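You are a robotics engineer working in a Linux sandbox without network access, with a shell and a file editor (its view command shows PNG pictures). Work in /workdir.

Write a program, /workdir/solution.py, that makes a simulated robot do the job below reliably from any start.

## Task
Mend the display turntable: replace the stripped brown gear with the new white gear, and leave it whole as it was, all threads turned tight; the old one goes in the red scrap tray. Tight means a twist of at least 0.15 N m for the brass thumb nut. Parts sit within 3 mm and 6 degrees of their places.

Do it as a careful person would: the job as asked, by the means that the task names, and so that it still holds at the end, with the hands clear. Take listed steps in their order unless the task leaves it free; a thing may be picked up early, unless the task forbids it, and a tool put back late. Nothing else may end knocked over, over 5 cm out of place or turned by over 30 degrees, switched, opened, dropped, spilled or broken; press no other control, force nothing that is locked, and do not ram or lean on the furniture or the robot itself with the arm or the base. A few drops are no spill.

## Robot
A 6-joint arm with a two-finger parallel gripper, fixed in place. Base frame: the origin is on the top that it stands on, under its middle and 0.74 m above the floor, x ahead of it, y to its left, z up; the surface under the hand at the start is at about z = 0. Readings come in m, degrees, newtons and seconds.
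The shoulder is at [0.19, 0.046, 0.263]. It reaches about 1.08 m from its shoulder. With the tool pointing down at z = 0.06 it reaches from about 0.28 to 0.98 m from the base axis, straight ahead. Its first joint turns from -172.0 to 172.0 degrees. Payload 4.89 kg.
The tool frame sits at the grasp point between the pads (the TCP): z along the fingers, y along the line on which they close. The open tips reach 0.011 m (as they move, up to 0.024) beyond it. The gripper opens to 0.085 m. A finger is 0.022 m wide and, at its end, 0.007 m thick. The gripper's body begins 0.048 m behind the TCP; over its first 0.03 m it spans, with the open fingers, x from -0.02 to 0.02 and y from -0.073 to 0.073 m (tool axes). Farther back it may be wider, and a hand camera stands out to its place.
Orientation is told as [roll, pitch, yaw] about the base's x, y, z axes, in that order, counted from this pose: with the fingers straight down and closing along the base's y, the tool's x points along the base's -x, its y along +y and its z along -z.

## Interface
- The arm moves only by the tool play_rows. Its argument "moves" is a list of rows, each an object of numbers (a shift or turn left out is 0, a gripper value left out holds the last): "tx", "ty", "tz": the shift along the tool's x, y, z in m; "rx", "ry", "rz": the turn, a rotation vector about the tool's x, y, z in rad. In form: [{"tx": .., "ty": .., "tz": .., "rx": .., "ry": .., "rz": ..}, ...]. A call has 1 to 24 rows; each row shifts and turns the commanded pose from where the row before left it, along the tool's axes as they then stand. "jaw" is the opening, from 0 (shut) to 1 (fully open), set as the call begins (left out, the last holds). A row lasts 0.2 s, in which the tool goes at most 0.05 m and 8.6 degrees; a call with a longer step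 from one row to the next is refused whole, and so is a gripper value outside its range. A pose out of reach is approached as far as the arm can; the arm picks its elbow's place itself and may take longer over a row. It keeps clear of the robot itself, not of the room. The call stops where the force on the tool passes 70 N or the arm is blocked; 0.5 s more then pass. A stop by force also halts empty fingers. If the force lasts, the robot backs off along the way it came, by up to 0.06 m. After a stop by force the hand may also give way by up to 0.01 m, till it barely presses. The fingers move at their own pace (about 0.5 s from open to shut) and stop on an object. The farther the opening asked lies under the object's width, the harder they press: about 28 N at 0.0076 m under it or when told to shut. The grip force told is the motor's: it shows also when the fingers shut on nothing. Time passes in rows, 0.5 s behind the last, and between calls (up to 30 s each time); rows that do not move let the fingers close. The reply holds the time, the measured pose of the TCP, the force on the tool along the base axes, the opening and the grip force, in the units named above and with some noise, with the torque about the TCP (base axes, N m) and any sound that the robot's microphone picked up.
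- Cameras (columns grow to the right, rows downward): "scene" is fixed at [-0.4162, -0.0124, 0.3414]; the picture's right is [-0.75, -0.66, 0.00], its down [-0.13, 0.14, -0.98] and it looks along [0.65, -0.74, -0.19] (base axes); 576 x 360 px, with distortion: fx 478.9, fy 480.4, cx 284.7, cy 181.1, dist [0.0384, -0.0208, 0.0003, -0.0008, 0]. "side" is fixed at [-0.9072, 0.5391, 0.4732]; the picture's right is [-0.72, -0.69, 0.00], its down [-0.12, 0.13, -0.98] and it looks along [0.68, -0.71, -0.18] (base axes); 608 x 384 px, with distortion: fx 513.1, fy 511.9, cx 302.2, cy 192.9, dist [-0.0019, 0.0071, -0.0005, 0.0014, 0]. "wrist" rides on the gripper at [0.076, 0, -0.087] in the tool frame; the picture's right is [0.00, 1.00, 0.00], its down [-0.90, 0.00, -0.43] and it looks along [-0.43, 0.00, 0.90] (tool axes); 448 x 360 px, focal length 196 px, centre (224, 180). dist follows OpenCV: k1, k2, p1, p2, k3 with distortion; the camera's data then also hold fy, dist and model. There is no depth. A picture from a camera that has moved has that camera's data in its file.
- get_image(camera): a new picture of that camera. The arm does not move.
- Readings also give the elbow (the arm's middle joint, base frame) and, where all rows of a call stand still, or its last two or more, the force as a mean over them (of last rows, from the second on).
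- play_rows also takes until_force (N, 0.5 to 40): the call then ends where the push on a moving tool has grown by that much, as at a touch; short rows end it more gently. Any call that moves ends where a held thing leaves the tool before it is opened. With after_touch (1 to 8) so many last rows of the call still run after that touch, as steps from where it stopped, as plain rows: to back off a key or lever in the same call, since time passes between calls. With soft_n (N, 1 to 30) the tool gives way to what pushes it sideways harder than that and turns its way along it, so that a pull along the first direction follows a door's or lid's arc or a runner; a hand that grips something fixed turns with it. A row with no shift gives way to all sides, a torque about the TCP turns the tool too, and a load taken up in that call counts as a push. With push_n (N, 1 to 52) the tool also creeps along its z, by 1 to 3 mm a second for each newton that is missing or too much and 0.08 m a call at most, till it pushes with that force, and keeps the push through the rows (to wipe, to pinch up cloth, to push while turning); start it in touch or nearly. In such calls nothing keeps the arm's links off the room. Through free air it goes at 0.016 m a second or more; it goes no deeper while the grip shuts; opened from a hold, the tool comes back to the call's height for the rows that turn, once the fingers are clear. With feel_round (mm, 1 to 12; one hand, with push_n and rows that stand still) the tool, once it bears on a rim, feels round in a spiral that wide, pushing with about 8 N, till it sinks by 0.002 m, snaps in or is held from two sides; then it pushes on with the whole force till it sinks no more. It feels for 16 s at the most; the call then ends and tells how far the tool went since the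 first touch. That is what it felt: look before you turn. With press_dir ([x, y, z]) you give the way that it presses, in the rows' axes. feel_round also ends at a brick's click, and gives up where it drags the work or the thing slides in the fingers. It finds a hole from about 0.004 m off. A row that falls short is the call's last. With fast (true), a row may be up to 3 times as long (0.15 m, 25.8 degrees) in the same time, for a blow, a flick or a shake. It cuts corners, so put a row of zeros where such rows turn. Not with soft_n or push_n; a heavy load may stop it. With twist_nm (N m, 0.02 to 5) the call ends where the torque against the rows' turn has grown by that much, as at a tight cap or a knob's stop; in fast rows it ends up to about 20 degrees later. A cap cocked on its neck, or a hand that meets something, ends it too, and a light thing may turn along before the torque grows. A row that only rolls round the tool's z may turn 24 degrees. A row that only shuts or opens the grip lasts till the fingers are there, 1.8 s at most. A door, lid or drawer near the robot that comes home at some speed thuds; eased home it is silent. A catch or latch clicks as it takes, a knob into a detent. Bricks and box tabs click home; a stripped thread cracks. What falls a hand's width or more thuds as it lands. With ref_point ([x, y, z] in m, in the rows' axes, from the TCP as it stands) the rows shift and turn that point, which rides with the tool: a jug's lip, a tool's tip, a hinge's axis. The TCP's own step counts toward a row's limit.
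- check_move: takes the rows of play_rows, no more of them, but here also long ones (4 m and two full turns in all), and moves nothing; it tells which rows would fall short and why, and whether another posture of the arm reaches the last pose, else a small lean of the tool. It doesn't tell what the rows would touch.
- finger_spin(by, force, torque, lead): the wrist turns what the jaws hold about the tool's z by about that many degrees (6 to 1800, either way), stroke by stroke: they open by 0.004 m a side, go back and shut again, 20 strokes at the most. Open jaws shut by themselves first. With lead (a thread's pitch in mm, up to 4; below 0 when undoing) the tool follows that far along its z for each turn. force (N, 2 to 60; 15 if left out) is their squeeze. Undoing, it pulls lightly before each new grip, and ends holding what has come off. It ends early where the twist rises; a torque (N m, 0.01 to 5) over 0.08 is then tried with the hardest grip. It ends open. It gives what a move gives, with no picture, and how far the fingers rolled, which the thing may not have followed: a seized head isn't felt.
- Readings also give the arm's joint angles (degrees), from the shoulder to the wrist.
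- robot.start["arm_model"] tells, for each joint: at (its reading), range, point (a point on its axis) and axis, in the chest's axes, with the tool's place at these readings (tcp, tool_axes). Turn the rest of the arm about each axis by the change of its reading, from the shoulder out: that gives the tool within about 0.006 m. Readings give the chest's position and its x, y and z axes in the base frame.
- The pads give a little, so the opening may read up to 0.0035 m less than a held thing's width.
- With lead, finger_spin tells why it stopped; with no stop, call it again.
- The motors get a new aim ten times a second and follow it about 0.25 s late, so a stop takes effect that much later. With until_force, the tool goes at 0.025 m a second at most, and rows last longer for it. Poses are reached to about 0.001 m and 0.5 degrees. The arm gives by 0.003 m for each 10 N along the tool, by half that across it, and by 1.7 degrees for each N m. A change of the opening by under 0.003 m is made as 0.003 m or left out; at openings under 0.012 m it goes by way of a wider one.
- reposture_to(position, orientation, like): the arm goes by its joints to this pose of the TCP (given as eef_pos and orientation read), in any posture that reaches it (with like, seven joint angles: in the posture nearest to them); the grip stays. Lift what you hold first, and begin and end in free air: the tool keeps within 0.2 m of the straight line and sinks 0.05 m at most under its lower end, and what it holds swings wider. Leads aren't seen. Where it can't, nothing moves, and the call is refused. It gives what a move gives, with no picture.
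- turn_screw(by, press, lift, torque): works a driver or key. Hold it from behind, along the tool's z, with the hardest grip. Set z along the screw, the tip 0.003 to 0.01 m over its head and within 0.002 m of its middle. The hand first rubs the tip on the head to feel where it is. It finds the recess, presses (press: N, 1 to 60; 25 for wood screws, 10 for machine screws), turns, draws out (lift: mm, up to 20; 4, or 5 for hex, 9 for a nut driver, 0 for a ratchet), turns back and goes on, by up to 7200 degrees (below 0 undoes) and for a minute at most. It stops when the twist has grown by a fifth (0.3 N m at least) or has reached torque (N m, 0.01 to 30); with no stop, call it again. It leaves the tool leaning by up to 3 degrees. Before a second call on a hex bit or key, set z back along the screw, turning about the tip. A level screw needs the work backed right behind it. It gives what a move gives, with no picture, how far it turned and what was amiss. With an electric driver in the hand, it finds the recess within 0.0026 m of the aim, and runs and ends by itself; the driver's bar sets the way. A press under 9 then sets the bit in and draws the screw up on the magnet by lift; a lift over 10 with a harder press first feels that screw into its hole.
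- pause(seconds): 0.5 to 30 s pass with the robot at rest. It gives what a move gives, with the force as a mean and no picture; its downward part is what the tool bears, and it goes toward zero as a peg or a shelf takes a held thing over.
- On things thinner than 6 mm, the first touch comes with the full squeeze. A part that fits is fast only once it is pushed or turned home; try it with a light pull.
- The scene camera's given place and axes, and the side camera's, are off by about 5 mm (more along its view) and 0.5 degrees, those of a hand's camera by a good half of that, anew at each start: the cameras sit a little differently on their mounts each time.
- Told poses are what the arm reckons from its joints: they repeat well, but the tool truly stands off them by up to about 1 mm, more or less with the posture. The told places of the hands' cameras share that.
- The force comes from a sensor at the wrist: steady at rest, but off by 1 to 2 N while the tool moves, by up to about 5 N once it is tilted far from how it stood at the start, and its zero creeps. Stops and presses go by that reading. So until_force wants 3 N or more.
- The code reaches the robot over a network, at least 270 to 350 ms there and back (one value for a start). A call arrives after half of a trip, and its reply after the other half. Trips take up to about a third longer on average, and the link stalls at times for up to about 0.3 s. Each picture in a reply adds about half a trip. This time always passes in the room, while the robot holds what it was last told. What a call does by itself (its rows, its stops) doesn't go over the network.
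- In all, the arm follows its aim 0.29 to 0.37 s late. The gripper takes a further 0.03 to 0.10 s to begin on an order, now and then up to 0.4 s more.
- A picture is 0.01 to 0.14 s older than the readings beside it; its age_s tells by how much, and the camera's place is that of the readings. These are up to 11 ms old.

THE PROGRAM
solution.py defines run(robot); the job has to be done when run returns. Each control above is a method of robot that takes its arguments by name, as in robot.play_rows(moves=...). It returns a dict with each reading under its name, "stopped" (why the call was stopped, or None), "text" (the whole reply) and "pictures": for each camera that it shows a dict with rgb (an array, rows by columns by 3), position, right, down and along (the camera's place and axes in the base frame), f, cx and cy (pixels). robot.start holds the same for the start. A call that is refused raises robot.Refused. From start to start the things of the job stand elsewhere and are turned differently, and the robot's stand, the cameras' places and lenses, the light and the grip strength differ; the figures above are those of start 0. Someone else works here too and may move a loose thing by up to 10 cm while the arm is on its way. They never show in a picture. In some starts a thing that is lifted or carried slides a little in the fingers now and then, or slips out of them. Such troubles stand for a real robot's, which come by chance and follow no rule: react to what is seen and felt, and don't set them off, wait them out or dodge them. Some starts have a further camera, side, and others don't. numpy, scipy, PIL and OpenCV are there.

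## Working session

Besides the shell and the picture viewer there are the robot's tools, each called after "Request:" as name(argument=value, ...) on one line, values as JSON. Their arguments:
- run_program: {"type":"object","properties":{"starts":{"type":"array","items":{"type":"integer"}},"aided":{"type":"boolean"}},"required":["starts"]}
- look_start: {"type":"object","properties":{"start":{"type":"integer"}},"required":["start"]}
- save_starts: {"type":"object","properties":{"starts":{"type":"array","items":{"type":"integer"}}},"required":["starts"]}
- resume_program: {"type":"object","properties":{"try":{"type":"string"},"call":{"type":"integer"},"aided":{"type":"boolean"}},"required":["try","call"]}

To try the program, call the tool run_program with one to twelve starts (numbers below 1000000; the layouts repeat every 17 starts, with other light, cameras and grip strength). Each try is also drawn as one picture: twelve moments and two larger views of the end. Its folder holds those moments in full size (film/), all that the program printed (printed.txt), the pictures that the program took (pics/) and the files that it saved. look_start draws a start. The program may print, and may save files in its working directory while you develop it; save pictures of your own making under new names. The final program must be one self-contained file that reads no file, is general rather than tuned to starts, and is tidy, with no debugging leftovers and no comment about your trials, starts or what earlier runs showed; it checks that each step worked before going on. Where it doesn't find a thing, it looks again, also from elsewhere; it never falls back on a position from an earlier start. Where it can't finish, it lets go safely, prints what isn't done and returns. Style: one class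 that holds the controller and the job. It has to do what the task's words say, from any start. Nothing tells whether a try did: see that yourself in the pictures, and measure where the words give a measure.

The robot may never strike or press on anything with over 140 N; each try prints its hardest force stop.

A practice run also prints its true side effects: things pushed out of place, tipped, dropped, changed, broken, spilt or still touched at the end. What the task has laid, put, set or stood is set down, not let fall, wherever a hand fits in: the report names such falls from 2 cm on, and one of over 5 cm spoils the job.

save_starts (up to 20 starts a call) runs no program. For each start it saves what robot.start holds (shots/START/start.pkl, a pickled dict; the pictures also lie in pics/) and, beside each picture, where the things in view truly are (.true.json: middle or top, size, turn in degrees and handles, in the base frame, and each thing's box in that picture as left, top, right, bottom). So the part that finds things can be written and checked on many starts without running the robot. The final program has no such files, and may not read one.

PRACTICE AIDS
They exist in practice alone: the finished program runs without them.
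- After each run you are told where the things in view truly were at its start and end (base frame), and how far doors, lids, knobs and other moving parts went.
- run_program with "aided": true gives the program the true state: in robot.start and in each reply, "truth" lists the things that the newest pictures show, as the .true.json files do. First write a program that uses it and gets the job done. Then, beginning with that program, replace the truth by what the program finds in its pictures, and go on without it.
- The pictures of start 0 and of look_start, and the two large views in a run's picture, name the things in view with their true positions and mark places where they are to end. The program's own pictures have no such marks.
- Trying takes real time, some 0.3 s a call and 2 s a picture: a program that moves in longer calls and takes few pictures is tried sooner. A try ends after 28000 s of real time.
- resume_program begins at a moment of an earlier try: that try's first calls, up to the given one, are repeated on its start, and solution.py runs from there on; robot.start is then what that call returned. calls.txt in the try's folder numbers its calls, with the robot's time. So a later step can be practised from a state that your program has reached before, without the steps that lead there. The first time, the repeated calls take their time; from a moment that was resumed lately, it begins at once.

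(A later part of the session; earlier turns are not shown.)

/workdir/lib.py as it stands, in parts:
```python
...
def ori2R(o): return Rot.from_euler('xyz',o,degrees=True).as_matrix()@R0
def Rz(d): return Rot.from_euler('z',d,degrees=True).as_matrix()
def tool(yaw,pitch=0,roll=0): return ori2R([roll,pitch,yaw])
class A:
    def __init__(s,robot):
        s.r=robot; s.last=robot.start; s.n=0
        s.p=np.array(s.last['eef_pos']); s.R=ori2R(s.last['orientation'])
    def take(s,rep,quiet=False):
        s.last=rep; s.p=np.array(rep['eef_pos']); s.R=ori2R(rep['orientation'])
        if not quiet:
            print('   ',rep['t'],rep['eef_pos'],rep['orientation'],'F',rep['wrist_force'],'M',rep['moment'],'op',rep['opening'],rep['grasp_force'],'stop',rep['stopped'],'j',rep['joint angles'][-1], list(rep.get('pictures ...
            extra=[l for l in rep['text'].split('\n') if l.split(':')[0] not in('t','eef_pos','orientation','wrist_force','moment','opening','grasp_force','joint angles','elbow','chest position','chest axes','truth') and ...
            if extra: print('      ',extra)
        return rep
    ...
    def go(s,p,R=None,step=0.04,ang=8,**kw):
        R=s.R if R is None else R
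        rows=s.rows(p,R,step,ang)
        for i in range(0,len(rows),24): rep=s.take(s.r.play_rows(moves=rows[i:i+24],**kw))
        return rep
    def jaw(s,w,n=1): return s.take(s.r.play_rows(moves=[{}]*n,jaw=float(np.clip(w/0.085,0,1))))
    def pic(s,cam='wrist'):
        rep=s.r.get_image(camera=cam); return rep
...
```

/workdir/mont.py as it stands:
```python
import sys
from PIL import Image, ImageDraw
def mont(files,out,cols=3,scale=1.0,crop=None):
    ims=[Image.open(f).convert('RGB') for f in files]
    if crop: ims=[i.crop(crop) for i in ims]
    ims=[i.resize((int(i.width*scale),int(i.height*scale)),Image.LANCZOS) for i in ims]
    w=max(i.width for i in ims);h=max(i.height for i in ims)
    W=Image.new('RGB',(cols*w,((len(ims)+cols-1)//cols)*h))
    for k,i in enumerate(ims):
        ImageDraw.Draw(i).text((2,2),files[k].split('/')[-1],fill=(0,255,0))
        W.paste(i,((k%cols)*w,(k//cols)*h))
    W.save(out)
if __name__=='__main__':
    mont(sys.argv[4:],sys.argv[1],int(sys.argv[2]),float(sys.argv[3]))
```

View /workdir/tmp/a.png

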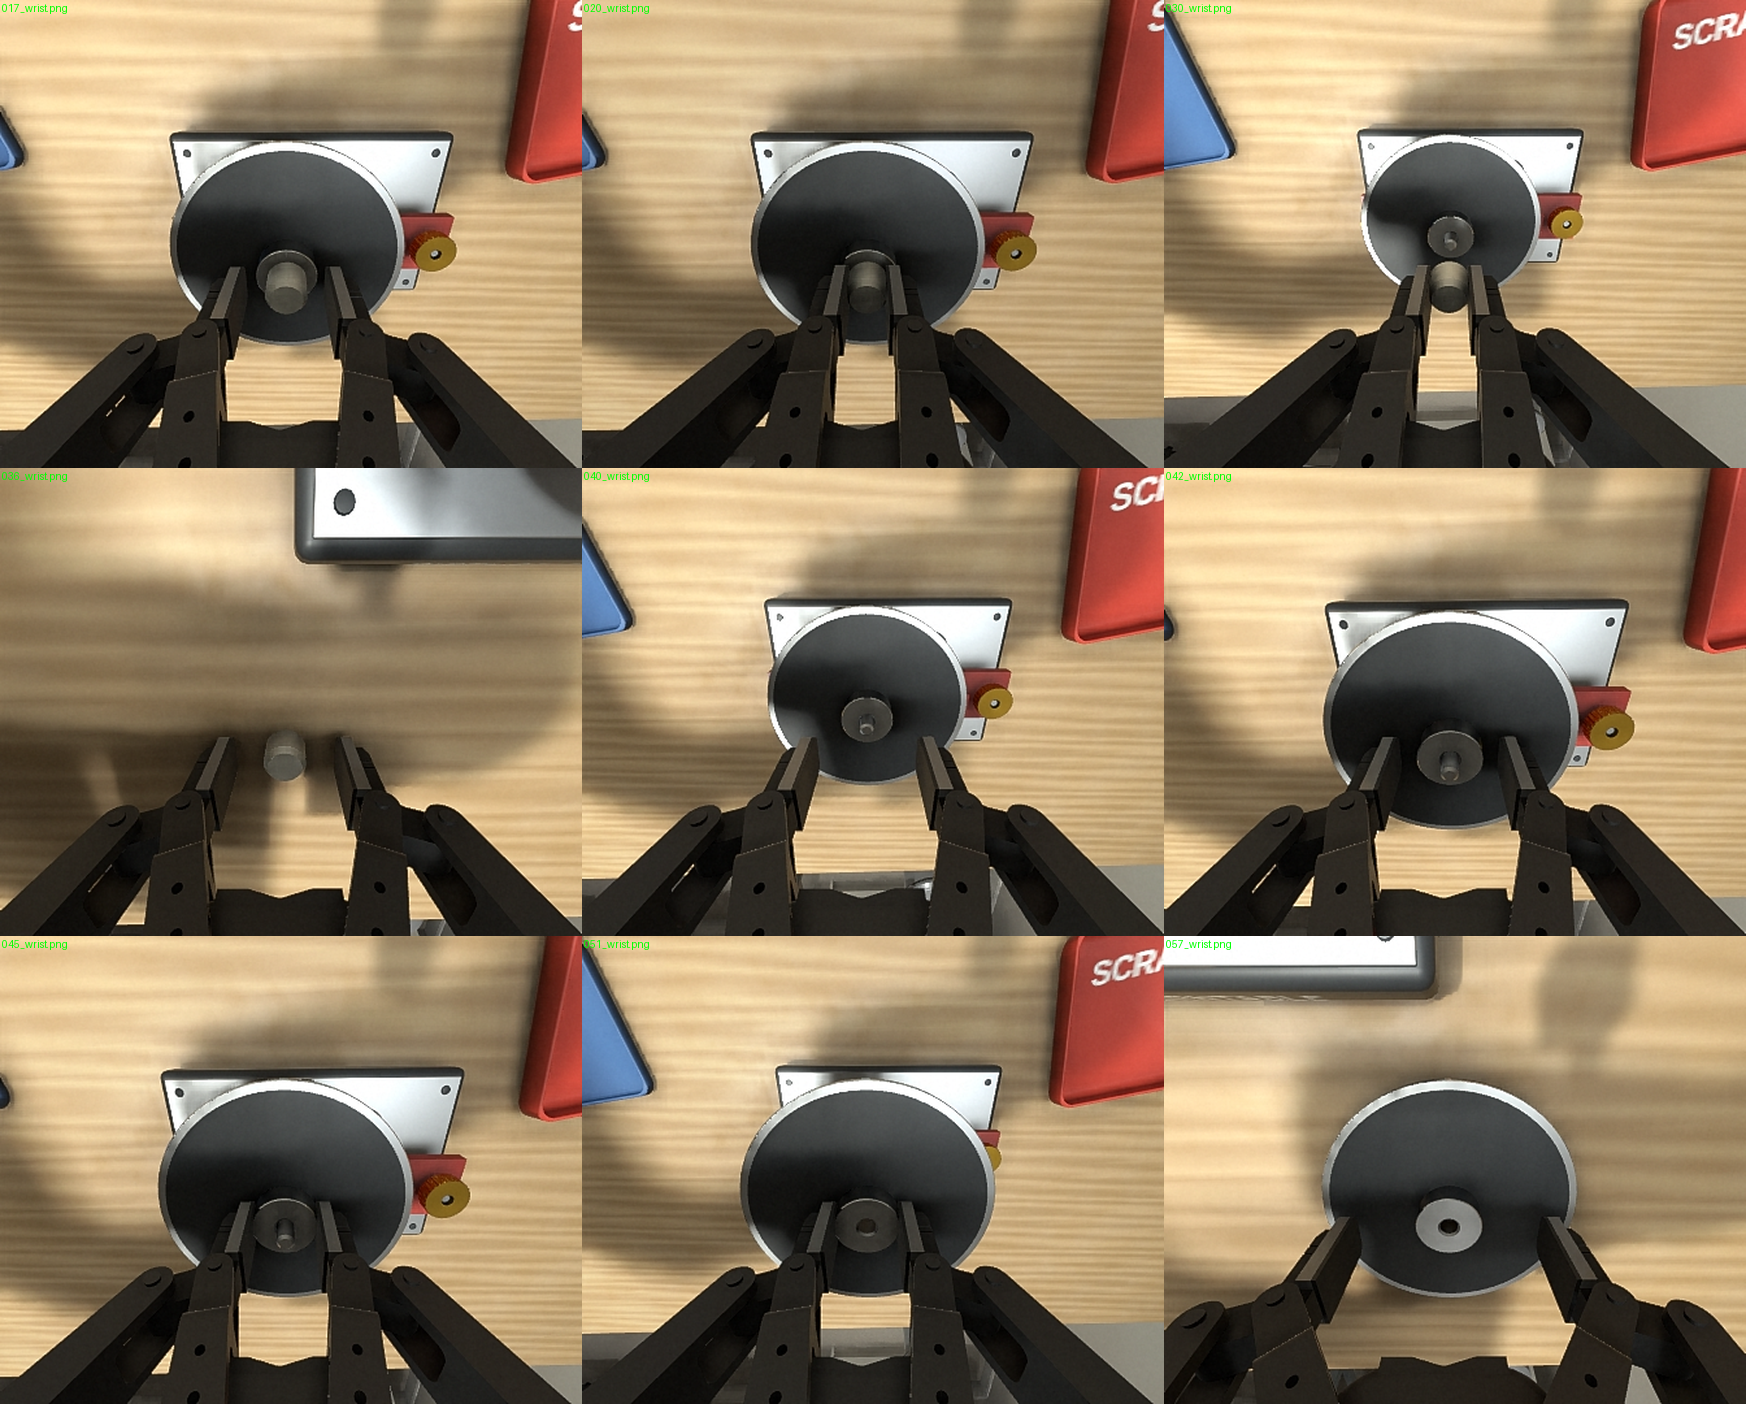

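View /workdir/tmp/b.png

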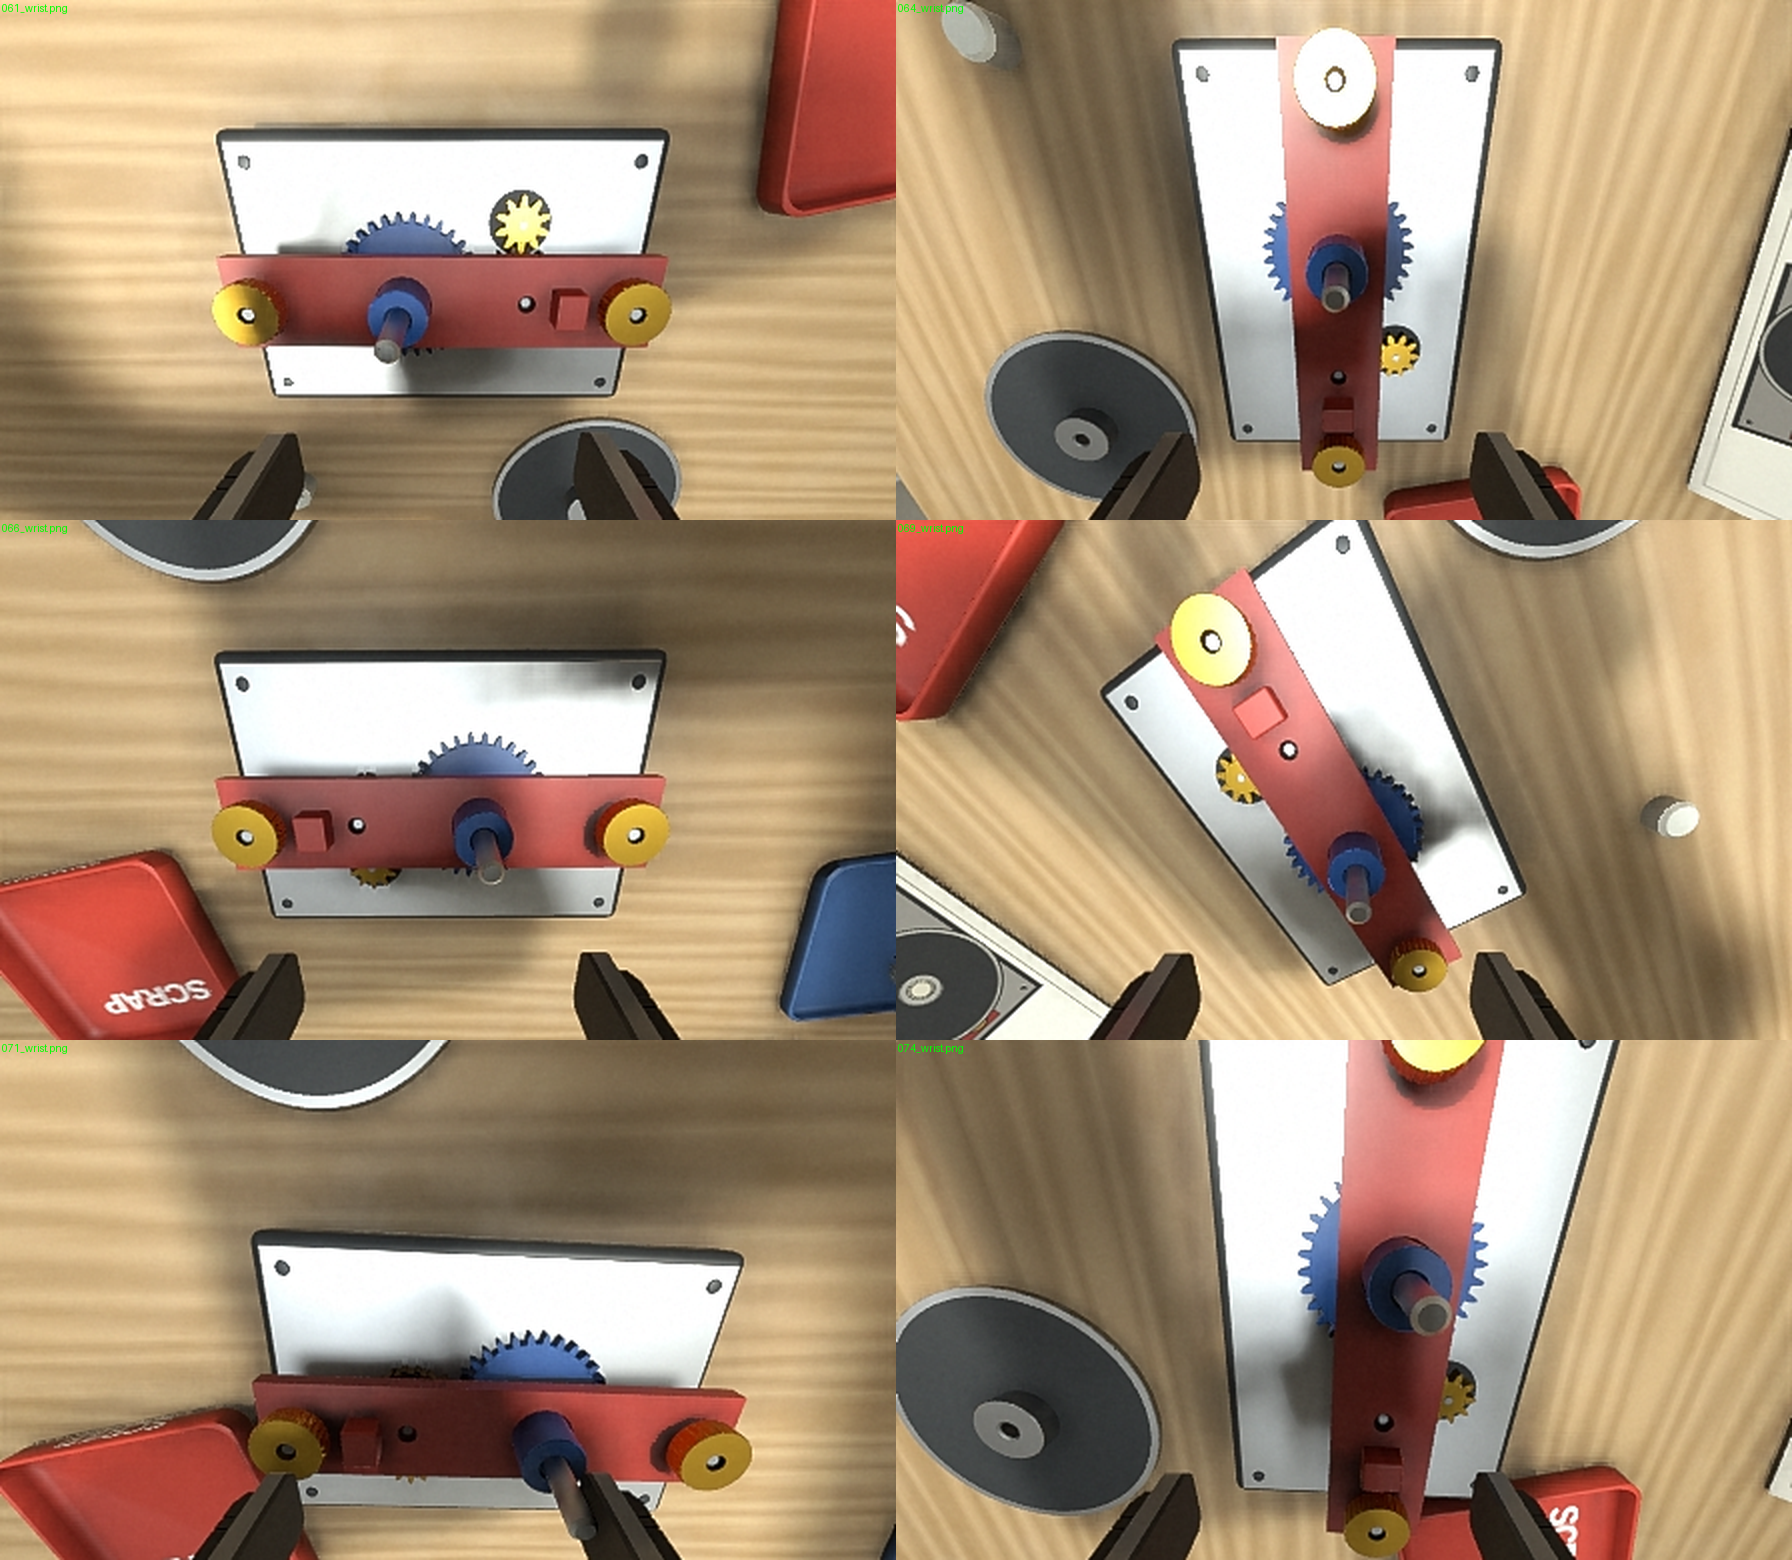

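```bash
cd /workdir; sed -n 46,58p runs/004_start4/calls.txt | tr '\n' ';'
cat >> lib.py <<'EOF'
    def fine(s,p,R=None,tol=0.0002,n=3,**kw):
        R=s.R if R is None else R
        s.go(p,R,**kw)
        for i in range(n):
            e=np.linalg.norm(np.array(p)-s.p); ea=np.degrees(Rot.from_matrix(s.R.T@R).magnitude())
            if e<tol and ea<0.2: break
            s.go(p,R)
    def show(s,names):
        r=s.pic()
        for t in r['truth']:
            if any(n in t['name'] for n in names): print('      T',t['name'],t.get('centre'),t.get('yaw'),t.get('tilt'),t.get('foot_top_z'))
EOF
cat > body.py <<'EOF'
def run(robot):
    a=A(robot)
    c=np.array([0.659,0.2086,0]); Y=-2.0
    W=lambda x,y,z: c+Rz(Y)@[x,y,z]
    a.go(W(-0.074,0,0.15),tool(Y),jaw=0.04/0.085); a.pic()
    a.fine(W(-0.074,0,0.087),tool(Y),step=0.02); a.show(['nut'])
    a.take(robot.finger_spin(by=-60,force=40,lead=-1)); a.show(['nut'])
    a.take(robot.finger_spin(by=-200,force=30,lead=-1)); a.show(['nut'])
    a.take(robot.finger_spin(by=-360,force=30,lead=-1)); a.show(['nut'])
    a.take(robot.finger_spin(by=-1800,force=30,lead=-1)); a.show(['nut'])
EOF
cat lib.py body.py > solution.py
```

```text
46 72.5 s get_image;47 74.4 s play_rows;48 76.4 s play_rows;49 76.8 s get_image;50 80.4 s play_rows;51 80.7 s get_image;52 84.3 s play_rows;53 84.7 s get_image;54 87.4 s play_rows;55 87.8 s get_image;56 90.5 s play_rows;57 90.9 s get_image;58 94.4 s play_rows;
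```

Request:
resume_program(try="004_start4", call=54, aided=true)

```text
start 4: the program ran to its end; ended at 227 s after 15 calls; force stops 0; side effects: none; picture: runs/005_start4/film.png
truly, at the start (base frame, m): turntable base middle [0.659, 0.209, 0.054], turned -2.0 degrees; large blue gear middle [0.643, 0.209, 0.053], turned -2.0 degrees; new white gear middle [0.35, 0.331, 0.014], turned -92.0 degrees; red gear bridge middle [0.659, 0.209, 0.061], turned -2.0 degrees; turntable platter middle [0.643, 0.209, 0.087], turned -2.0 degrees; brass thumb nut middle [0.585, 0.211, 0.066], turned -2.0 degrees; brass thumb nut middle [0.733, 0.206, 0.066], turned -2.0 degrees; white spindle cap middle [0.643, 0.209, 0.106], turned -2.0 degrees; stripped brown gear middle [0.694, 0.209, 0.039], turned -2.0 degrees; red scrap tray top [0.868, 0.306, 0.004], turned 10.0 degrees; blue spares tray middle [0.375, 0.309, 0.006], turned 7.0 degrees
truly, at the end (base frame, m): turntable base middle [0.658, 0.208, 0.054], turned -2.0 degrees; large blue gear middle [0.642, 0.209, 0.053], turned -2.0 degrees; new white gear middle [0.35, 0.331, 0.014], turned -92.0 degrees; red gear bridge middle [0.658, 0.208, 0.061], turned -2.0 degrees; turntable platter middle [0.753, 0.046, 0.009], turned -1.0 degrees; brass thumb nut middle [0.584, 0.21, 0.07], turned -21.0 degrees; brass thumb nut middle [0.732, 0.206, 0.066], turned -2.0 degrees; white spindle cap middle [0.553, 0.063, 0.009], turned -2.0 degrees; stripped brown gear middle [0.693, 0.209, 0.039], turned -2.0 degrees; red scrap tray top [0.868, 0.306, 0.004], turned 10.0 degrees; blue spares tray middle [0.375, 0.309, 0.006], turned 7.0 degrees; turntable leaflet middle [0.599, 0.52,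 0.133], turned 6.0 degrees; red scrap tray middle [0.868, 0.306, 0.011], turned 10.0 degrees; moon base middle [0.352, 0.212, -0.242], turned 90.0 degrees
    92.2 [0.5842, 0.2116, 0.1493] [0.4, 0.0, -1.8] F [0.1, 0.2, -0.7] M [-0.02, 0.0, -0.02] op 0.04 0.1 stop None j 9.9 []
    94.7 [0.5853, 0.2106, 0.0865] [-0.3, 0.1, -2.2] F [-0.2, -0.4, 0.2] M [0.05, -0.05, 0.02] op 0.04 0.0 stop None j 10.5 []
    95.9 [0.585, 0.2118, 0.0873] [0.1, -0.2, -1.8] F [0.0, 0.3, 1.0] M [-0.05, -0.01, 0.01] op 0.04 0.0 stop None j 10.0 []
    97.1 [0.5852, 0.2106, 0.0871] [0.0, -0.1, -1.8] F [-0.1, -0.4, 0.2] M [0.05, -0.02, 0.0] op 0.04 0.0 stop None j 10.0 []
    98.3 [0.5847, 0.2113, 0.0872] [-0.4, 0.2, -2.3] F [-0.1, -0.4, 0.2] M [0.05, -0.03, 0.01] op 0.04 0.0 stop None j 10.7 []
      T brass thumb nut [0.585, 0.211, 0.066] -2.0 0 [0.059, 0.073]
      T brass thumb nut [0.733, 0.206, 0.066] -2.0 0 [0.059, 0.073]
    105.6 [0.5848, 0.211, 0.0874] [0.0, 0.0, 57.6] F [0.2, -0.3, 0.4] M [0.05, 0.02, 0.0] op 0.0374 0.0 stop None j -49.4 []
       ['mean force: [-0.01, -0.53, 0.14]', 'fingers rolled: -60.0', 'strokes: 1']
      T brass thumb nut [0.585, 0.211, 0.066] 58.0 0 [0.059, 0.073]
      T brass thumb nut [0.733, 0.206, 0.066] -2.0 0 [0.059, 0.073]
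    127.4 [0.585, 0.2112, 0.0877] [0.1, 0.2, 77.7] F [0.4, 0.0, 0.4] M [-0.01, 0.03, 0.0] op 0.0374 0.2 stop None j -69.5 []
       ['mean force: [0.05, -0.02, 0.54]', 'fingers rolled: -200.0', 'strokes: 3']
      T brass thumb nut [0.585, 0.211, 0.067] -102.0 0 [0.06, 0.074]
      T brass thumb nut [0.733, 0.206, 0.066] -2.0 0 [0.059, 0.073]
    161.9 [0.5847, 0.2113, 0.0881] [-0.4, 0.1, 77.8] F [-1.0, -0.6, -0.1] M [0.07, -0.16, 0.0] op 0.0374 0.0 stop None j -69.5 []
       ['mean force: [-0.87, -0.4, 0.02]', 'fingers rolled: -360.0', 'strokes: 3']
      T brass thumb nut [0.585, 0.211, 0.068] -102.0 0 [0.061, 0.075]
      T brass thumb nut [0.733, 0.206, 0.066] -2.0 0 [0.059, 0.073]
    226.3 [0.5841, 0.2108, 0.0901] [-1.0, -0.2, 157.8] F [0.0, -1.1, 0.0] M [0.15, 0.0, 0.0] op 0.0374 0.0 stop None j -150.1 []
       ['mean force: [0.17, -0.94, -0.26]', 'fingers rolled: -800.0', 'strokes: 5']
      T brass thumb nut [0.584, 0.21, 0.07] -21.0 0 [0.063, 0.077]
      T brass thumb nut [0.732, 0.206, 0.066] -2.0 0 [0.059, 0.073]
```

```bash
cd /workdir; tail -4 runs/005_start4/calls.txt
cat > body.py <<'EOF'
def run(robot):
    a=A(robot)
    for i in range(5):
        r=a.take(robot.finger_spin(by=-1800,force=30,lead=-1)); a.show(['nut','base'])
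        if r['opening']<0.03: break
EOF
cat lib.py body.py > solution.py
```

```text
66 161.9 s finger_spin
67 162.3 s get_image
68 226.3 s finger_spin
69 226.7 s get_image
```

Request:
resume_program(try="005_start4", call=68, aided=true)

```text
start 4: the program ran to its end; ended at 310 s after 4 calls; force stops 0; side effects: tt nut0 is still touched; picture: runs/006_start4/film.png
truly, at the start (base frame, m): turntable base middle [0.659, 0.209, 0.054], turned -2.0 degrees; large blue gear middle [0.643, 0.209, 0.053], turned -2.0 degrees; new white gear middle [0.35, 0.331, 0.014], turned -92.0 degrees; red gear bridge middle [0.659, 0.209, 0.061], turned -2.0 degrees; turntable platter middle [0.643, 0.209, 0.087], turned -2.0 degrees; brass thumb nut middle [0.585, 0.211, 0.066], turned -2.0 degrees; brass thumb nut middle [0.733, 0.206, 0.066], turned -2.0 degrees; white spindle cap middle [0.643, 0.209, 0.106], turned -2.0 degrees; stripped brown gear middle [0.694, 0.209, 0.039], turned -2.0 degrees; red scrap tray top [0.868, 0.306, 0.004], turned 10.0 degrees; blue spares tray middle [0.375, 0.309, 0.006], turned 7.0 degrees
truly, at the end (base frame, m): turntable base middle [0.658, 0.208, 0.054], turned -1.0 degrees; large blue gear middle [0.642, 0.208, 0.053], turned -1.0 degrees; new white gear middle [0.35, 0.331, 0.014], turned -92.0 degrees; red gear bridge middle [0.658, 0.208, 0.061], turned -1.0 degrees; turntable platter middle [0.753, 0.046, 0.009], turned -1.0 degrees; brass thumb nut middle [0.584, 0.21, 0.077], turned 160.0 degrees; brass thumb nut middle [0.732, 0.206, 0.066], turned -1.0 degrees; white spindle cap middle [0.553, 0.063, 0.009], turned -2.0 degrees; stripped brown gear middle [0.692, 0.209, 0.039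], turned -1.0 degrees; red scrap tray top [0.868, 0.306, 0.004], turned 10.0 degrees; blue spares tray middle [0.375, 0.309, 0.006], turned 7.0 degrees; turntable leaflet middle [0.599, 0.52, 0.133], turned 6.0 degrees; red scrap tray middle [0.868, 0.306, 0.011], turned 10.0 degrees; moon base middle [0.352, 0.212, -0.242], turned 90.0 degrees
    291.2 [0.584, 0.21, 0.0919] [-0.2, -0.3, 157.9] F [1.0, -0.8, -0.2] M [0.1, 0.13, -0.02] op 0.0374 0.0 stop None j -149.9 []
       ['mean force: [0.77, -0.5, -0.05]', 'fingers rolled: -720.0', 'strokes: 5']
      T turntable base [0.658, 0.208, 0.054] -2.0 0 [0.0, 0.107]
      T brass thumb nut [0.584, 0.21, 0.072] -20.0 0 [0.065, 0.079]
      T brass thumb nut [0.732, 0.206, 0.066] -1.0 0 [0.059, 0.073]
      T moon base [0.352, 0.212, -0.242] 90.0 0 [-0.258, -0.226]
    309.8 [0.585, 0.2101, 0.0967] [-0.2, -0.3, 157.9] F [0.4, 0.3, -0.6] M [-0.06, 0.05, -0.02] op 0.0248 39.1 stop it has come off its thread and is still held j -149.9 []
       ['fingers rolled: -180.0', 'strokes: 2', 'stopped: it has come off its thread and is still held']
      T turntable base [0.658, 0.208, 0.054] -1.0 0 [0.0, 0.107]
      T brass thumb nut [0.584, 0.21, 0.077] 160.0 1 [0.07, 0.084]
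      T brass thumb nut [0.732, 0.206, 0.066] -1.0 0 [0.059, 0.073]
      T moon base [0.352, 0.212, -0.242] 90.0 0 [-0.258, -0.226]
```

```bash
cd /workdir
cat > body.py <<'EOF'
def run(robot):
    a=A(robot)
    P=a.p.copy(); R=a.R.copy()
    def mv(d,n=1,rz=0,**kw):
        nonlocal P,R
        t=R.T@np.array(d)/n
        r=robot.play_rows(moves=[dict(tx=t[0],ty=t[1],tz=t[2],rz=np.radians(rz)/n)]*n,**kw)
        P=P+d; R=R@Rz(rz)
        e=(np.array(r['eef_pos'])-P)*1000; ea=np.degrees(Rot.from_matrix(ori2R(r['orientation'])@R.T).as_rotvec())
        print(r['t'],np.array(d)*1000,rz,'err',e.round(1),ea.round(1),r['wrist_force'],r['moment'])
    mv([0,0,-0.1],3); mv([0,0,0.0])
    for i in range(2): mv([0,0,-0.02]); mv([0,0,0.02])
    for i in range(2): mv([0.02,0,0]); mv([-0.02,0,0])
    for i in range(2): mv([0,0.02,0]); mv([0,-0.02,0])
    for i in range(4): mv([0,0.0003,0])
    for i in range(4): mv([0.0003,0,0])
    mv([0,0,0.02],5); mv([0,0,-0.02],10);mv([0,0,0.02],5); mv([0,0,-0.02],10)
    for i in range(2): mv([0,0,0],3,60); mv([0,0,0],3,-60)
EOF
cat lib.py body.py > solution.py
```

```text
(no output)
```

Request:
run_program(starts=[4], aided=true)

```text
start 4: the program ran to its end; ended at 43 s after 30 calls; force stops 0; side effects: none; picture: runs/007_start4/film.png
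truly, at the start (base frame, m): turntable base middle [0.659, 0.209, 0.054], turned -2.0 degrees; large blue gear middle [0.643, 0.209, 0.053], turned -2.0 degrees; new white gear middle [0.35, 0.331, 0.014], turned -92.0 degrees; red gear bridge middle [0.659, 0.209, 0.061], turned -2.0 degrees; turntable platter middle [0.643, 0.209, 0.087], turned -2.0 degrees; brass thumb nut middle [0.585, 0.211, 0.066], turned -2.0 degrees; brass thumb nut middle [0.733, 0.206, 0.066], turned -2.0 degrees; white spindle cap middle [0.643, 0.209, 0.106], turned -2.0 degrees; stripped brown gear middle [0.694, 0.209, 0.039], turned -2.0 degrees; red scrap tray top [0.868, 0.306, 0.004], turned 10.0 degrees; blue spares tray middle [0.375, 0.309, 0.006], turned 7.0 degrees
truly, at the end (base frame, m): turntable base middle [0.659, 0.209, 0.054], turned -2.0 degrees; large blue gear middle [0.643, 0.209, 0.053], turned -2.0 degrees; new white gear middle [0.35, 0.331, 0.014], turned -92.0 degrees; red gear bridge middle [0.659, 0.209, 0.061], turned -2.0 degrees; turntable platter middle [0.643, 0.209, 0.087], turned -2.0 degrees; brass thumb nut middle [0.585, 0.211, 0.066], turned -2.0 degrees; brass thumb nut middle [0.733, 0.206, 0.066], turned -2.0 degrees; white spindle cap middle [0.643, 0.209, 0.106], turned -2.0 degrees; stripped brown gear middle [0.694, 0.209, 0.039], turned -2.0 degrees; red scrap tray top [0.868, 0.306, 0.004], turned 10.0 degrees; blue spares tray middle [0.375, 0.309, 0.006], turned 7.0 degrees; turntable leaflet middle [0.599, 0.52, 0.133], turned 6.0 degrees; red scrap tray middle [0.868, 0.306, 0.011], turned 10.0 degrees
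 [ 0.  0. 20.] 0 err [-0.5  0.   0.4] [ 0.  -0.1  0. ] [0.0, -0.4, -0.1] [0.04, -0.02, -0.01]
6.2 [  0.   0. -20.] 0 err [-0.1 -0.1  0.6] [0. 0. 0.] [0.6, -0.9, 0.5] [0.12, 0.06, 0.01]
7.4 [ 0.  0. 20.] 0 err [-0.4  0.   0.6] [ 0.  -0.1  0. ] [0.4, 0.2, 0.0] [-0.02, 0.04, -0.02]
8.6 [20.  0.  0.] 0 err [ 0.  -0.1  0.4] [0.  0.1 0. ] [0.0, -0.6, -0.1] [0.06, -0.02, 0.0]
9.7 [-20.   0.   0.] 0 err [ 0.1 -0.1  0.2] [ 0.  -0.1  0. ] [0.3, -0.7, 0.5] [0.11, 0.04, -0.01]
10.9 [20.  0.  0.] 0 err [-0.2 -0.5  0. ] [0.  0.1 0. ] [-0.3, -0.5, -0.4] [0.05, -0.05, -0.01]
12.3 [-20.   0.   0.] 0 err [0.2 0.  0.3] [ 0.  -0.1  0. ] [0.4, -0.9, 0.4] [0.13, 0.05, -0.01]
13.4 [ 0. 20.  0.] 0 err [-0.6 -0.4  0. ] [-0.1 -0.  -0. ] [0.4, -0.5, 0.2] [0.07, 0.03, 0.0]
14.6 [  0. -20.   0.] 0 err [0.  0.  0.3] [ 0.1 -0.   0. ] [1.2, -0.1, 0.0] [0.0, 0.18, -0.01]
15.8 [ 0. 20.  0.] 0 err [-0.3  0.   0.2] [-0.1 -0.  -0. ] [0.4, -0.6, 0.5] [0.08, 0.04, -0.01]
17.0 [  0. -20.   0.] 0 err [-0.2  0.1  0.4] [ 0.1 -0.1  0. ] [0.9, -0.4, 0.5] [0.04, 0.13, -0.02]
18.2 [0.  0.3 0. ] 0 err [-0.3 -0.1  0.3] [0. 0. 0.] [0.6, -0.3, 0.4] [0.03, 0.09, -0.02]
19.4 [0.  0.3 0. ] 0 err [-0.3 -0.4  0.3] [0. 0. 0.] [0.5, 0.0, 0.4] [0.0, 0.08, -0.01]
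20.6 [0.  0.3 0. ] 0 err [-0.2 -0.7  0.3] [0. 0. 0.] [0.8, -0.4, 0.5] [0.06, 0.12, -0.02]
21.7 [0.  0.3 0. ] 0 err [ 0.5 -0.4  0.3] [0. 0. 0.] [0.9, -0.6, 0.6] [0.07, 0.11, -0.01]
22.9 [0.3 0.  0. ] 0 err [ 0.2 -0.3  0.3] [0. 0. 0.] [0.5, -0.8, 0.5] [0.1, 0.07, -0.01]
24.1 [0.3 0.  0. ] 0 err [-0.1 -0.3  0.3] [0. 0. 0.] [0.5, -0.5, 0.4] [0.06, 0.07, -0.01]
25.3 [0.3 0.  0. ] 0 err [-0.4 -0.3  0.3] [0. 0. 0.] [0.8, -0.3, 0.5] [0.04, 0.1, 0.0]
26.5 [0.3 0.  0. ] 0 err [-0.7 -0.4  0.3] [0. 0. 0.] [0.6, -0.5, 0.7] [0.06, 0.08, 0.0]
28.5 [ 0.  0. 20.] 0 err [ 0.4  0.  -0.2] [0. 0. 0.] [0.3, 0.1, 0.0] [-0.02, 0.02, -0.01]
31.5 [  0.   0. -20.] 0 err [ 0.3 -0.1  0.7] [0. 0. 0.] [0.4, -0.4, 0.6] [0.05, 0.06, 0.01]
33.5 [ 0.  0. 20.] 0 err [-0.1  0.3  0. ] [ 0.  -0.1  0. ] [-0.4, -0.7, -0.4] [0.09, -0.07, -0.01]
36.5 [  0.   0. -20.] 0 err [-0.1  0.1  0.2] [0. 0. 0.] [-0.1, -0.5, 0.4] [0.07, -0.02, 0.01]
38.1 [0 0 0] 60 err [-0.1  0.1  0.1] [-0.  -0.  -0.2] [0.0, -0.6, 0.0] [0.07, -0.02, 0.02]
39.7 [0 0 0] -60 err [-0.1  0.2  0.1] [ 0.1 -0.1  0.2] [0.2, -0.6, 0.4] [0.07, 0.02, 0.01]
41.3 [0 0 0] 60 err [-0.1  0.1  0. ] [-0.  -0.  -0.2] [-0.3, -0.1, 0.7] [0.01, -0.05, 0.01]
42.9 [0 0 0] -60 err [-0.1  0.2  0. ] [ 0.1 -0.1  0.2] [-0.1, -0.7, 0.2] [0.08, -0.03, 0.01]
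```

```bash
cd /workdir; head -12 runs/007_start4/printed.txt
```

```text
1.4 [   0.    0. -100.] 0 err [-0.3 -0.3  0.4] [0. 0. 0.] [0.4, -0.8, -0.1] [0.11, 0.04, 0.01]
2.6 [0. 0. 0.] 0 err [-0.3 -0.2  0.4] [0. 0. 0.] [0.9, -0.7, 0.2] [0.1, 0.11, 0.01]
3.8 [  0.   0. -20.] 0 err [-0.2 -0.1  0.6] [0. 0. 0.] [-0.3, -0.5, 0.6] [0.08, -0.07, 0.01]
5.0 [ 0.  0. 20.] 0 err [-0.5  0.   0.4] [ 0.  -0.1  0. ] [0.0, -0.4, -0.1] [0.04, -0.02, -0.01]
6.2 [  0.   0. -20.] 0 err [-0.1 -0.1  0.6] [0. 0. 0.] [0.6, -0.9, 0.5] [0.12, 0.06, 0.01]
7.4 [ 0.  0. 20.] 0 err [-0.4  0.   0.6] [ 0.  -0.1  0. ] [0.4, 0.2, 0.0] [-0.02, 0.04, -0.02]
8.6 [20.  0.  0.] 0 err [ 0.  -0.1  0.4] [0.  0.1 0. ] [0.0, -0.6, -0.1] [0.06, -0.02, 0.0]
9.7 [-20.   0.   0.] 0 err [ 0.1 -0.1  0.2] [ 0.  -0.1  0. ] [0.3, -0.7, 0.5] [0.11, 0.04, -0.01]
10.9 [20.  0.  0.] 0 err [-0.2 -0.5  0. ] [0.  0.1 0. ] [-0.3, -0.5, -0.4] [0.05, -0.05, -0.01]
12.3 [-20.   0.   0.] 0 err [0.2 0.  0.3] [ 0.  -0.1  0. ] [0.4, -0.9, 0.4] [0.13, 0.05, -0.01]
13.4 [ 0. 20.  0.] 0 err [-0.6 -0.4  0. ] [-0.1 -0.  -0. ] [0.4, -0.5, 0.2] [0.07, 0.03, 0.0]
14.6 [  0. -20.   0.] 0 err [0.  0.  0.3] [ 0.1 -0.   0. ] [1.2, -0.1, 0.0] [0.0, 0.18, -0.01]
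```

```bash
cd /workdir; python3 - <<'EOF'
s=open('lib.py').read()
s=s.replace("""        s.p=np.array(s.last['eef_pos']); s.R=ori2R(s.last['orientation'])
""","""        s.p=np.array(s.last['eef_pos']); s.R=ori2R(s.last['orientation']); s.m=s.p.copy(); s.MR=s.R.copy()
""")
s=s.replace("""    def take(s,rep,quiet=False):
        s.last=rep; s.p=np.array(rep['eef_pos']); s.R=ori2R(rep['orientation'])
""","""    def take(s,rep,quiet=False,k=1.0):
        s.last=rep; s.m=np.array(rep['eef_pos']); s.MR=ori2R(rep['orientation'])
        if rep['stopped']: k=1.0
        s.p=s.p+k*(s.m-s.p); s.R=s.R@Rot.from_rotvec(k*Rot.from_matrix(s.R.T@s.MR).as_rotvec()).as_matrix()
""")
s=s.replace("""rep['stopped'],'j',rep['joint angles'][-1], list(rep.get('pictures',{}) or {}))""","""(rep['stopped'] or '')[:60],'j',rep['joint angles'][-1])""")
s=s.replace("""and not l.startswith('joints allow')]""","""and not l.startswith(('joints allow','stopped in row'))]""")
s=s.replace("""        for i in range(0,len(rows),24): rep=s.take(s.r.play_rows(moves=rows[i:i+24],**kw))
        return rep
""","""        quiet=kw.pop('quiet',False); k=kw.pop('k',0.3); pre=kw.pop('pre',0)
        rows=[{}]*pre+rows
        for i in range(0,len(rows),24): rep=s.r.play_rows(moves=rows[i:i+24],**kw)
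        s.p=np.array(p,float); s.R=R
        return s.take(rep,quiet,1.0 if 'push_n' in kw or 'soft_n' in kw else k)
""")
s=s.replace("jaw=float(np.clip(w/0.085,0,1))))","jaw=float(np.clip(w/0.085,0,1))),k=0)")
open('lib.py','w').write(s)
EOF
cat > body.py <<'EOF'
def run(robot):
    a=A(robot)
    c=np.array([0.658,0.208,0]); Y=-1.5
    W=lambda x,y,z: c+Rz(Y)@[x,y,z]
    a.go(a.p+[0,0,0.06]); a.show(['nut'])
    a.go(W(-0.05,-0.11,0.15),tool(Y+60),ang=20/3)
    a.go(W(-0.05,-0.11,0.035),tool(Y+60))
    a.go(W(-0.05,-0.11,0.015),step=0.002,until_force=4)
    a.jaw(0.04); a.go(W(-0.05,-0.11,0.15)); a.show(['nut'])
    a.go(W(0.074,0,0.15),tool(Y-30)); a.pic()
    a.go(W(0.074,0,0.087),step=0.02,jaw=0.034/0.085); a.pic()
    z=0.087
    for i in range(45):
        a.jaw(0.0)
        if i==0:
            for j in range(5): a.go(W(0.074,0,z),tool(Y-30+(j+1)*1.0),k=0)
        z+=0.001/6
        r=a.go(W(0.074,0,z),tool(Y+30),ang=8,k=0)
        if i>=30:
            r=a.go(W(0.074,0,z+0.002),k=0,step=0.001)
            if r['wrist_force'][2]>-2: break
            a.go(W(0.074,0,z),k=0,quiet=True)
        a.go(W(0.074,0,z),tool(Y-30),jaw=0.034/0.085,pre=3,quiet=True)
        if i%10==0: a.show(['nut','tt'])
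    a.show(['nut','base'])
    a.go(a.p+[0,0,0.06]); a.show(['nut'])
    a.go(W(0.0,-0.11,0.15),tool(Y+60),ang=20/3)
    a.go(W(0.0,-0.11,0.035),tool(Y+60))
    a.go(W(0.0,-0.11,0.015),step=0.002,until_force=4)
    a.jaw(0.06); a.go(W(0.0,-0.11,0.15)); a.show(['nut'])
    a.go(W(0.01,0,0.15),tool(Y)); a.pic()
EOF
cat lib.py body.py > solution.py; tail -3 runs/006_start4/calls.txt
```

```text
70 291.6 s get_image
71 309.8 s finger_spin
72 310.1 s get_image
```

Request:
resume_program(try="006_start4", call=71, aided=true)

```text
start 4: the program ran to its end; ended at 624 s after 141 calls; force stops 1, the hardest at 96 N; side effects: none; picture: runs/008_start4/film.png
truly, at the start (base frame, m): turntable base middle [0.659, 0.209, 0.054], turned -2.0 degrees; large blue gear middle [0.643, 0.209, 0.053], turned -2.0 degrees; new white gear middle [0.35, 0.331, 0.014], turned -92.0 degrees; red gear bridge middle [0.659, 0.209, 0.061], turned -2.0 degrees; turntable platter middle [0.643, 0.209, 0.087], turned -2.0 degrees; brass thumb nut middle [0.585, 0.211, 0.066], turned -2.0 degrees; brass thumb nut middle [0.733, 0.206, 0.066], turned -2.0 degrees; white spindle cap middle [0.643, 0.209, 0.106], turned -2.0 degrees; stripped brown gear middle [0.694, 0.209, 0.039], turned -2.0 degrees; red scrap tray top [0.868, 0.306, 0.004], turned 10.0 degrees; blue spares tray middle [0.375, 0.309, 0.006], turned 7.0 degrees
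truly, at the end (base frame, m): turntable base middle [0.595, 0.111, 0.062], turned 0.0 degrees; large blue gear middle [0.579, 0.112, 0.062], turned 0.0 degrees; new white gear middle [0.35, 0.331, 0.014], turned -92.0 degrees; red gear bridge middle [0.595, 0.113, 0.069], turned 0.0 degrees; turntable platter middle [0.753, 0.046, 0.009], turned -1.0 degrees; brass thumb nut middle [0.596, 0.076, 0.008], turned 91.0 degrees; brass thumb nut middle [0.669, 0.113, 0.08], turned -82.0 degrees; white spindle cap middle [0.543, 0.025, 0.009], turned 80.0 degrees; stripped brown gear middle [0.63, 0.111, 0.048], turned 0.0 degrees; red scrap tray top [0.868, 0.306, 0.004], turned 10.0 degrees; red scrap tray middle [0.868, 0.306, 0.011], turned 10.0 degrees; turntable leaflet middle [0.599, 0.52, 0.133], turned 6.0 degrees; blue spares tray middle [0.375, 0.309, 0.006], turned 7.0 degrees
 0.0248 37.9 stop  j 37.3
       ['mean force: [-0.18, -1.1, 0.39]']
    594.6 [0.7324, 0.2059, 0.0923] [0.0, -0.2, 28.6] F [0.0, -0.1, 0.4] M [0.02, 0.0, -0.04] op 0.0248 38.8 stop  j -22.6
    596.2 [0.7324, 0.2059, 0.0923] [0.0, -0.2, 28.5] F [1.1, 0.2, -4.6] M [0.01, -0.04, 0.0] op 0.0248 38.9 stop  j -22.5
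    602.1 [0.7323, 0.2057, 0.0926] [0.0, -0.1, -31.6] F [-0.3, -1.3, 1.2] M [-0.03, 0.05, 0.0] op 0.0248 38.8 stop  j 37.6
       ['mean force: [-0.03, -0.96, 1.26]']
    604.8 [0.7323, 0.2058, 0.0928] [-0.1, 0.1, 28.4] F [0.1, 0.1, 1.4] M [0.0, 0.04, -0.04] op 0.0248 38.8 stop  j -22.3
    606.4 [0.7323, 0.2058, 0.0928] [-0.1, 0.1, 28.3] F [0.4, 0.2, -1.4] M [-0.01, -0.02, 0.0] op 0.0248 38.4 stop  j -22.3
      T turntable base [0.658, 0.208, 0.054] -2.0 0 [0.0, 0.107]
      T brass thumb nut [0.605, 0.1, 0.007] 60.0 0 [0.0, 0.014]
      T brass thumb nut [0.732, 0.206, 0.072] -120.0 0 [0.065, 0.079]
    609.2 [0.7325, 0.2053, 0.1546] [-0.5, 0.0, 28.1] F [-0.6, 0.4, -11.7] M [-0.18, -0.12, -0.12] op 0.0259 39.0 stop  j -22.0
      T brass thumb nut [0.605, 0.1, 0.007] 60.0 0 [0.0, 0.014]
      T brass thumb nut [0.733, 0.205, 0.131] -120.0 22 [0.118, 0.144]
    612.0 [0.6563, 0.0978, 0.1497] [0.3, -0.1, 58.7] F [0.7, -0.7, 0.9] M [0.12, 0.07, 0.0] op 0.0 31.6 stop stopped in row 5: the held thing left the tool; the commande j -62.3
    613.9 [0.6625, 0.0922, 0.1086] [-0.9, -0.8, 58.2] F [-1.3, 1.4, 5.5] M [0.05, 0.07, 0.0] op 0.0 28.5 stop stopped in row 3: the force on the tool passed its limit at  j -62.3
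       ['stops so far: 1, the hardest at 96 N']
    616.8 [0.662, 0.0928, 0.1101] [-0.9, -0.8, 58.3] F [-0.7, 1.0, 3.7] M [0.09, 0.05, 0.02] op 0.0 29.2 stop stopped in row 3: the force on the tool changed by as much a j -62.3
       ['stops so far: 1, the hardest at 96 N']
    619.2 [0.6612, 0.0919, 0.1091] [-0.7, -0.3, 58.3] F [0.0, -0.3, -0.1] M [0.05, -0.02, 0.0] op 0.0605 0.1 stop  j -62.3
       ['mean force: [-0.08, 0.2, 1.03]', 'stops so far: 1, the hardest at 96 N']
    620.6 [0.6545, 0.0985, 0.1491] [-0.9, -0.4, 58.3] F [-0.2, -0.2, 1.0] M [0.04, -0.04, -0.02] op 0.0605 0.0 stop  j -61.7
       ['stops so far: 1, the hardest at 96 N']
      T brass thumb nut [0.596, 0.076, 0.008] 91.0 8 [-0.001, 0.017]
      T brass thumb nut [0.669, 0.113, 0.08] -82.0 8 [0.071, 0.089]
    623.8 [0.6672, 0.2074, 0.1486] [-0.4, 0.3, -1.8] F [0.5, -1.0, 0.5] M [0.14, 0.03, -0.02] op 0.0605 0.1 stop  j 8.7
       ['stops so far: 1, the hardest at 96 N']
```

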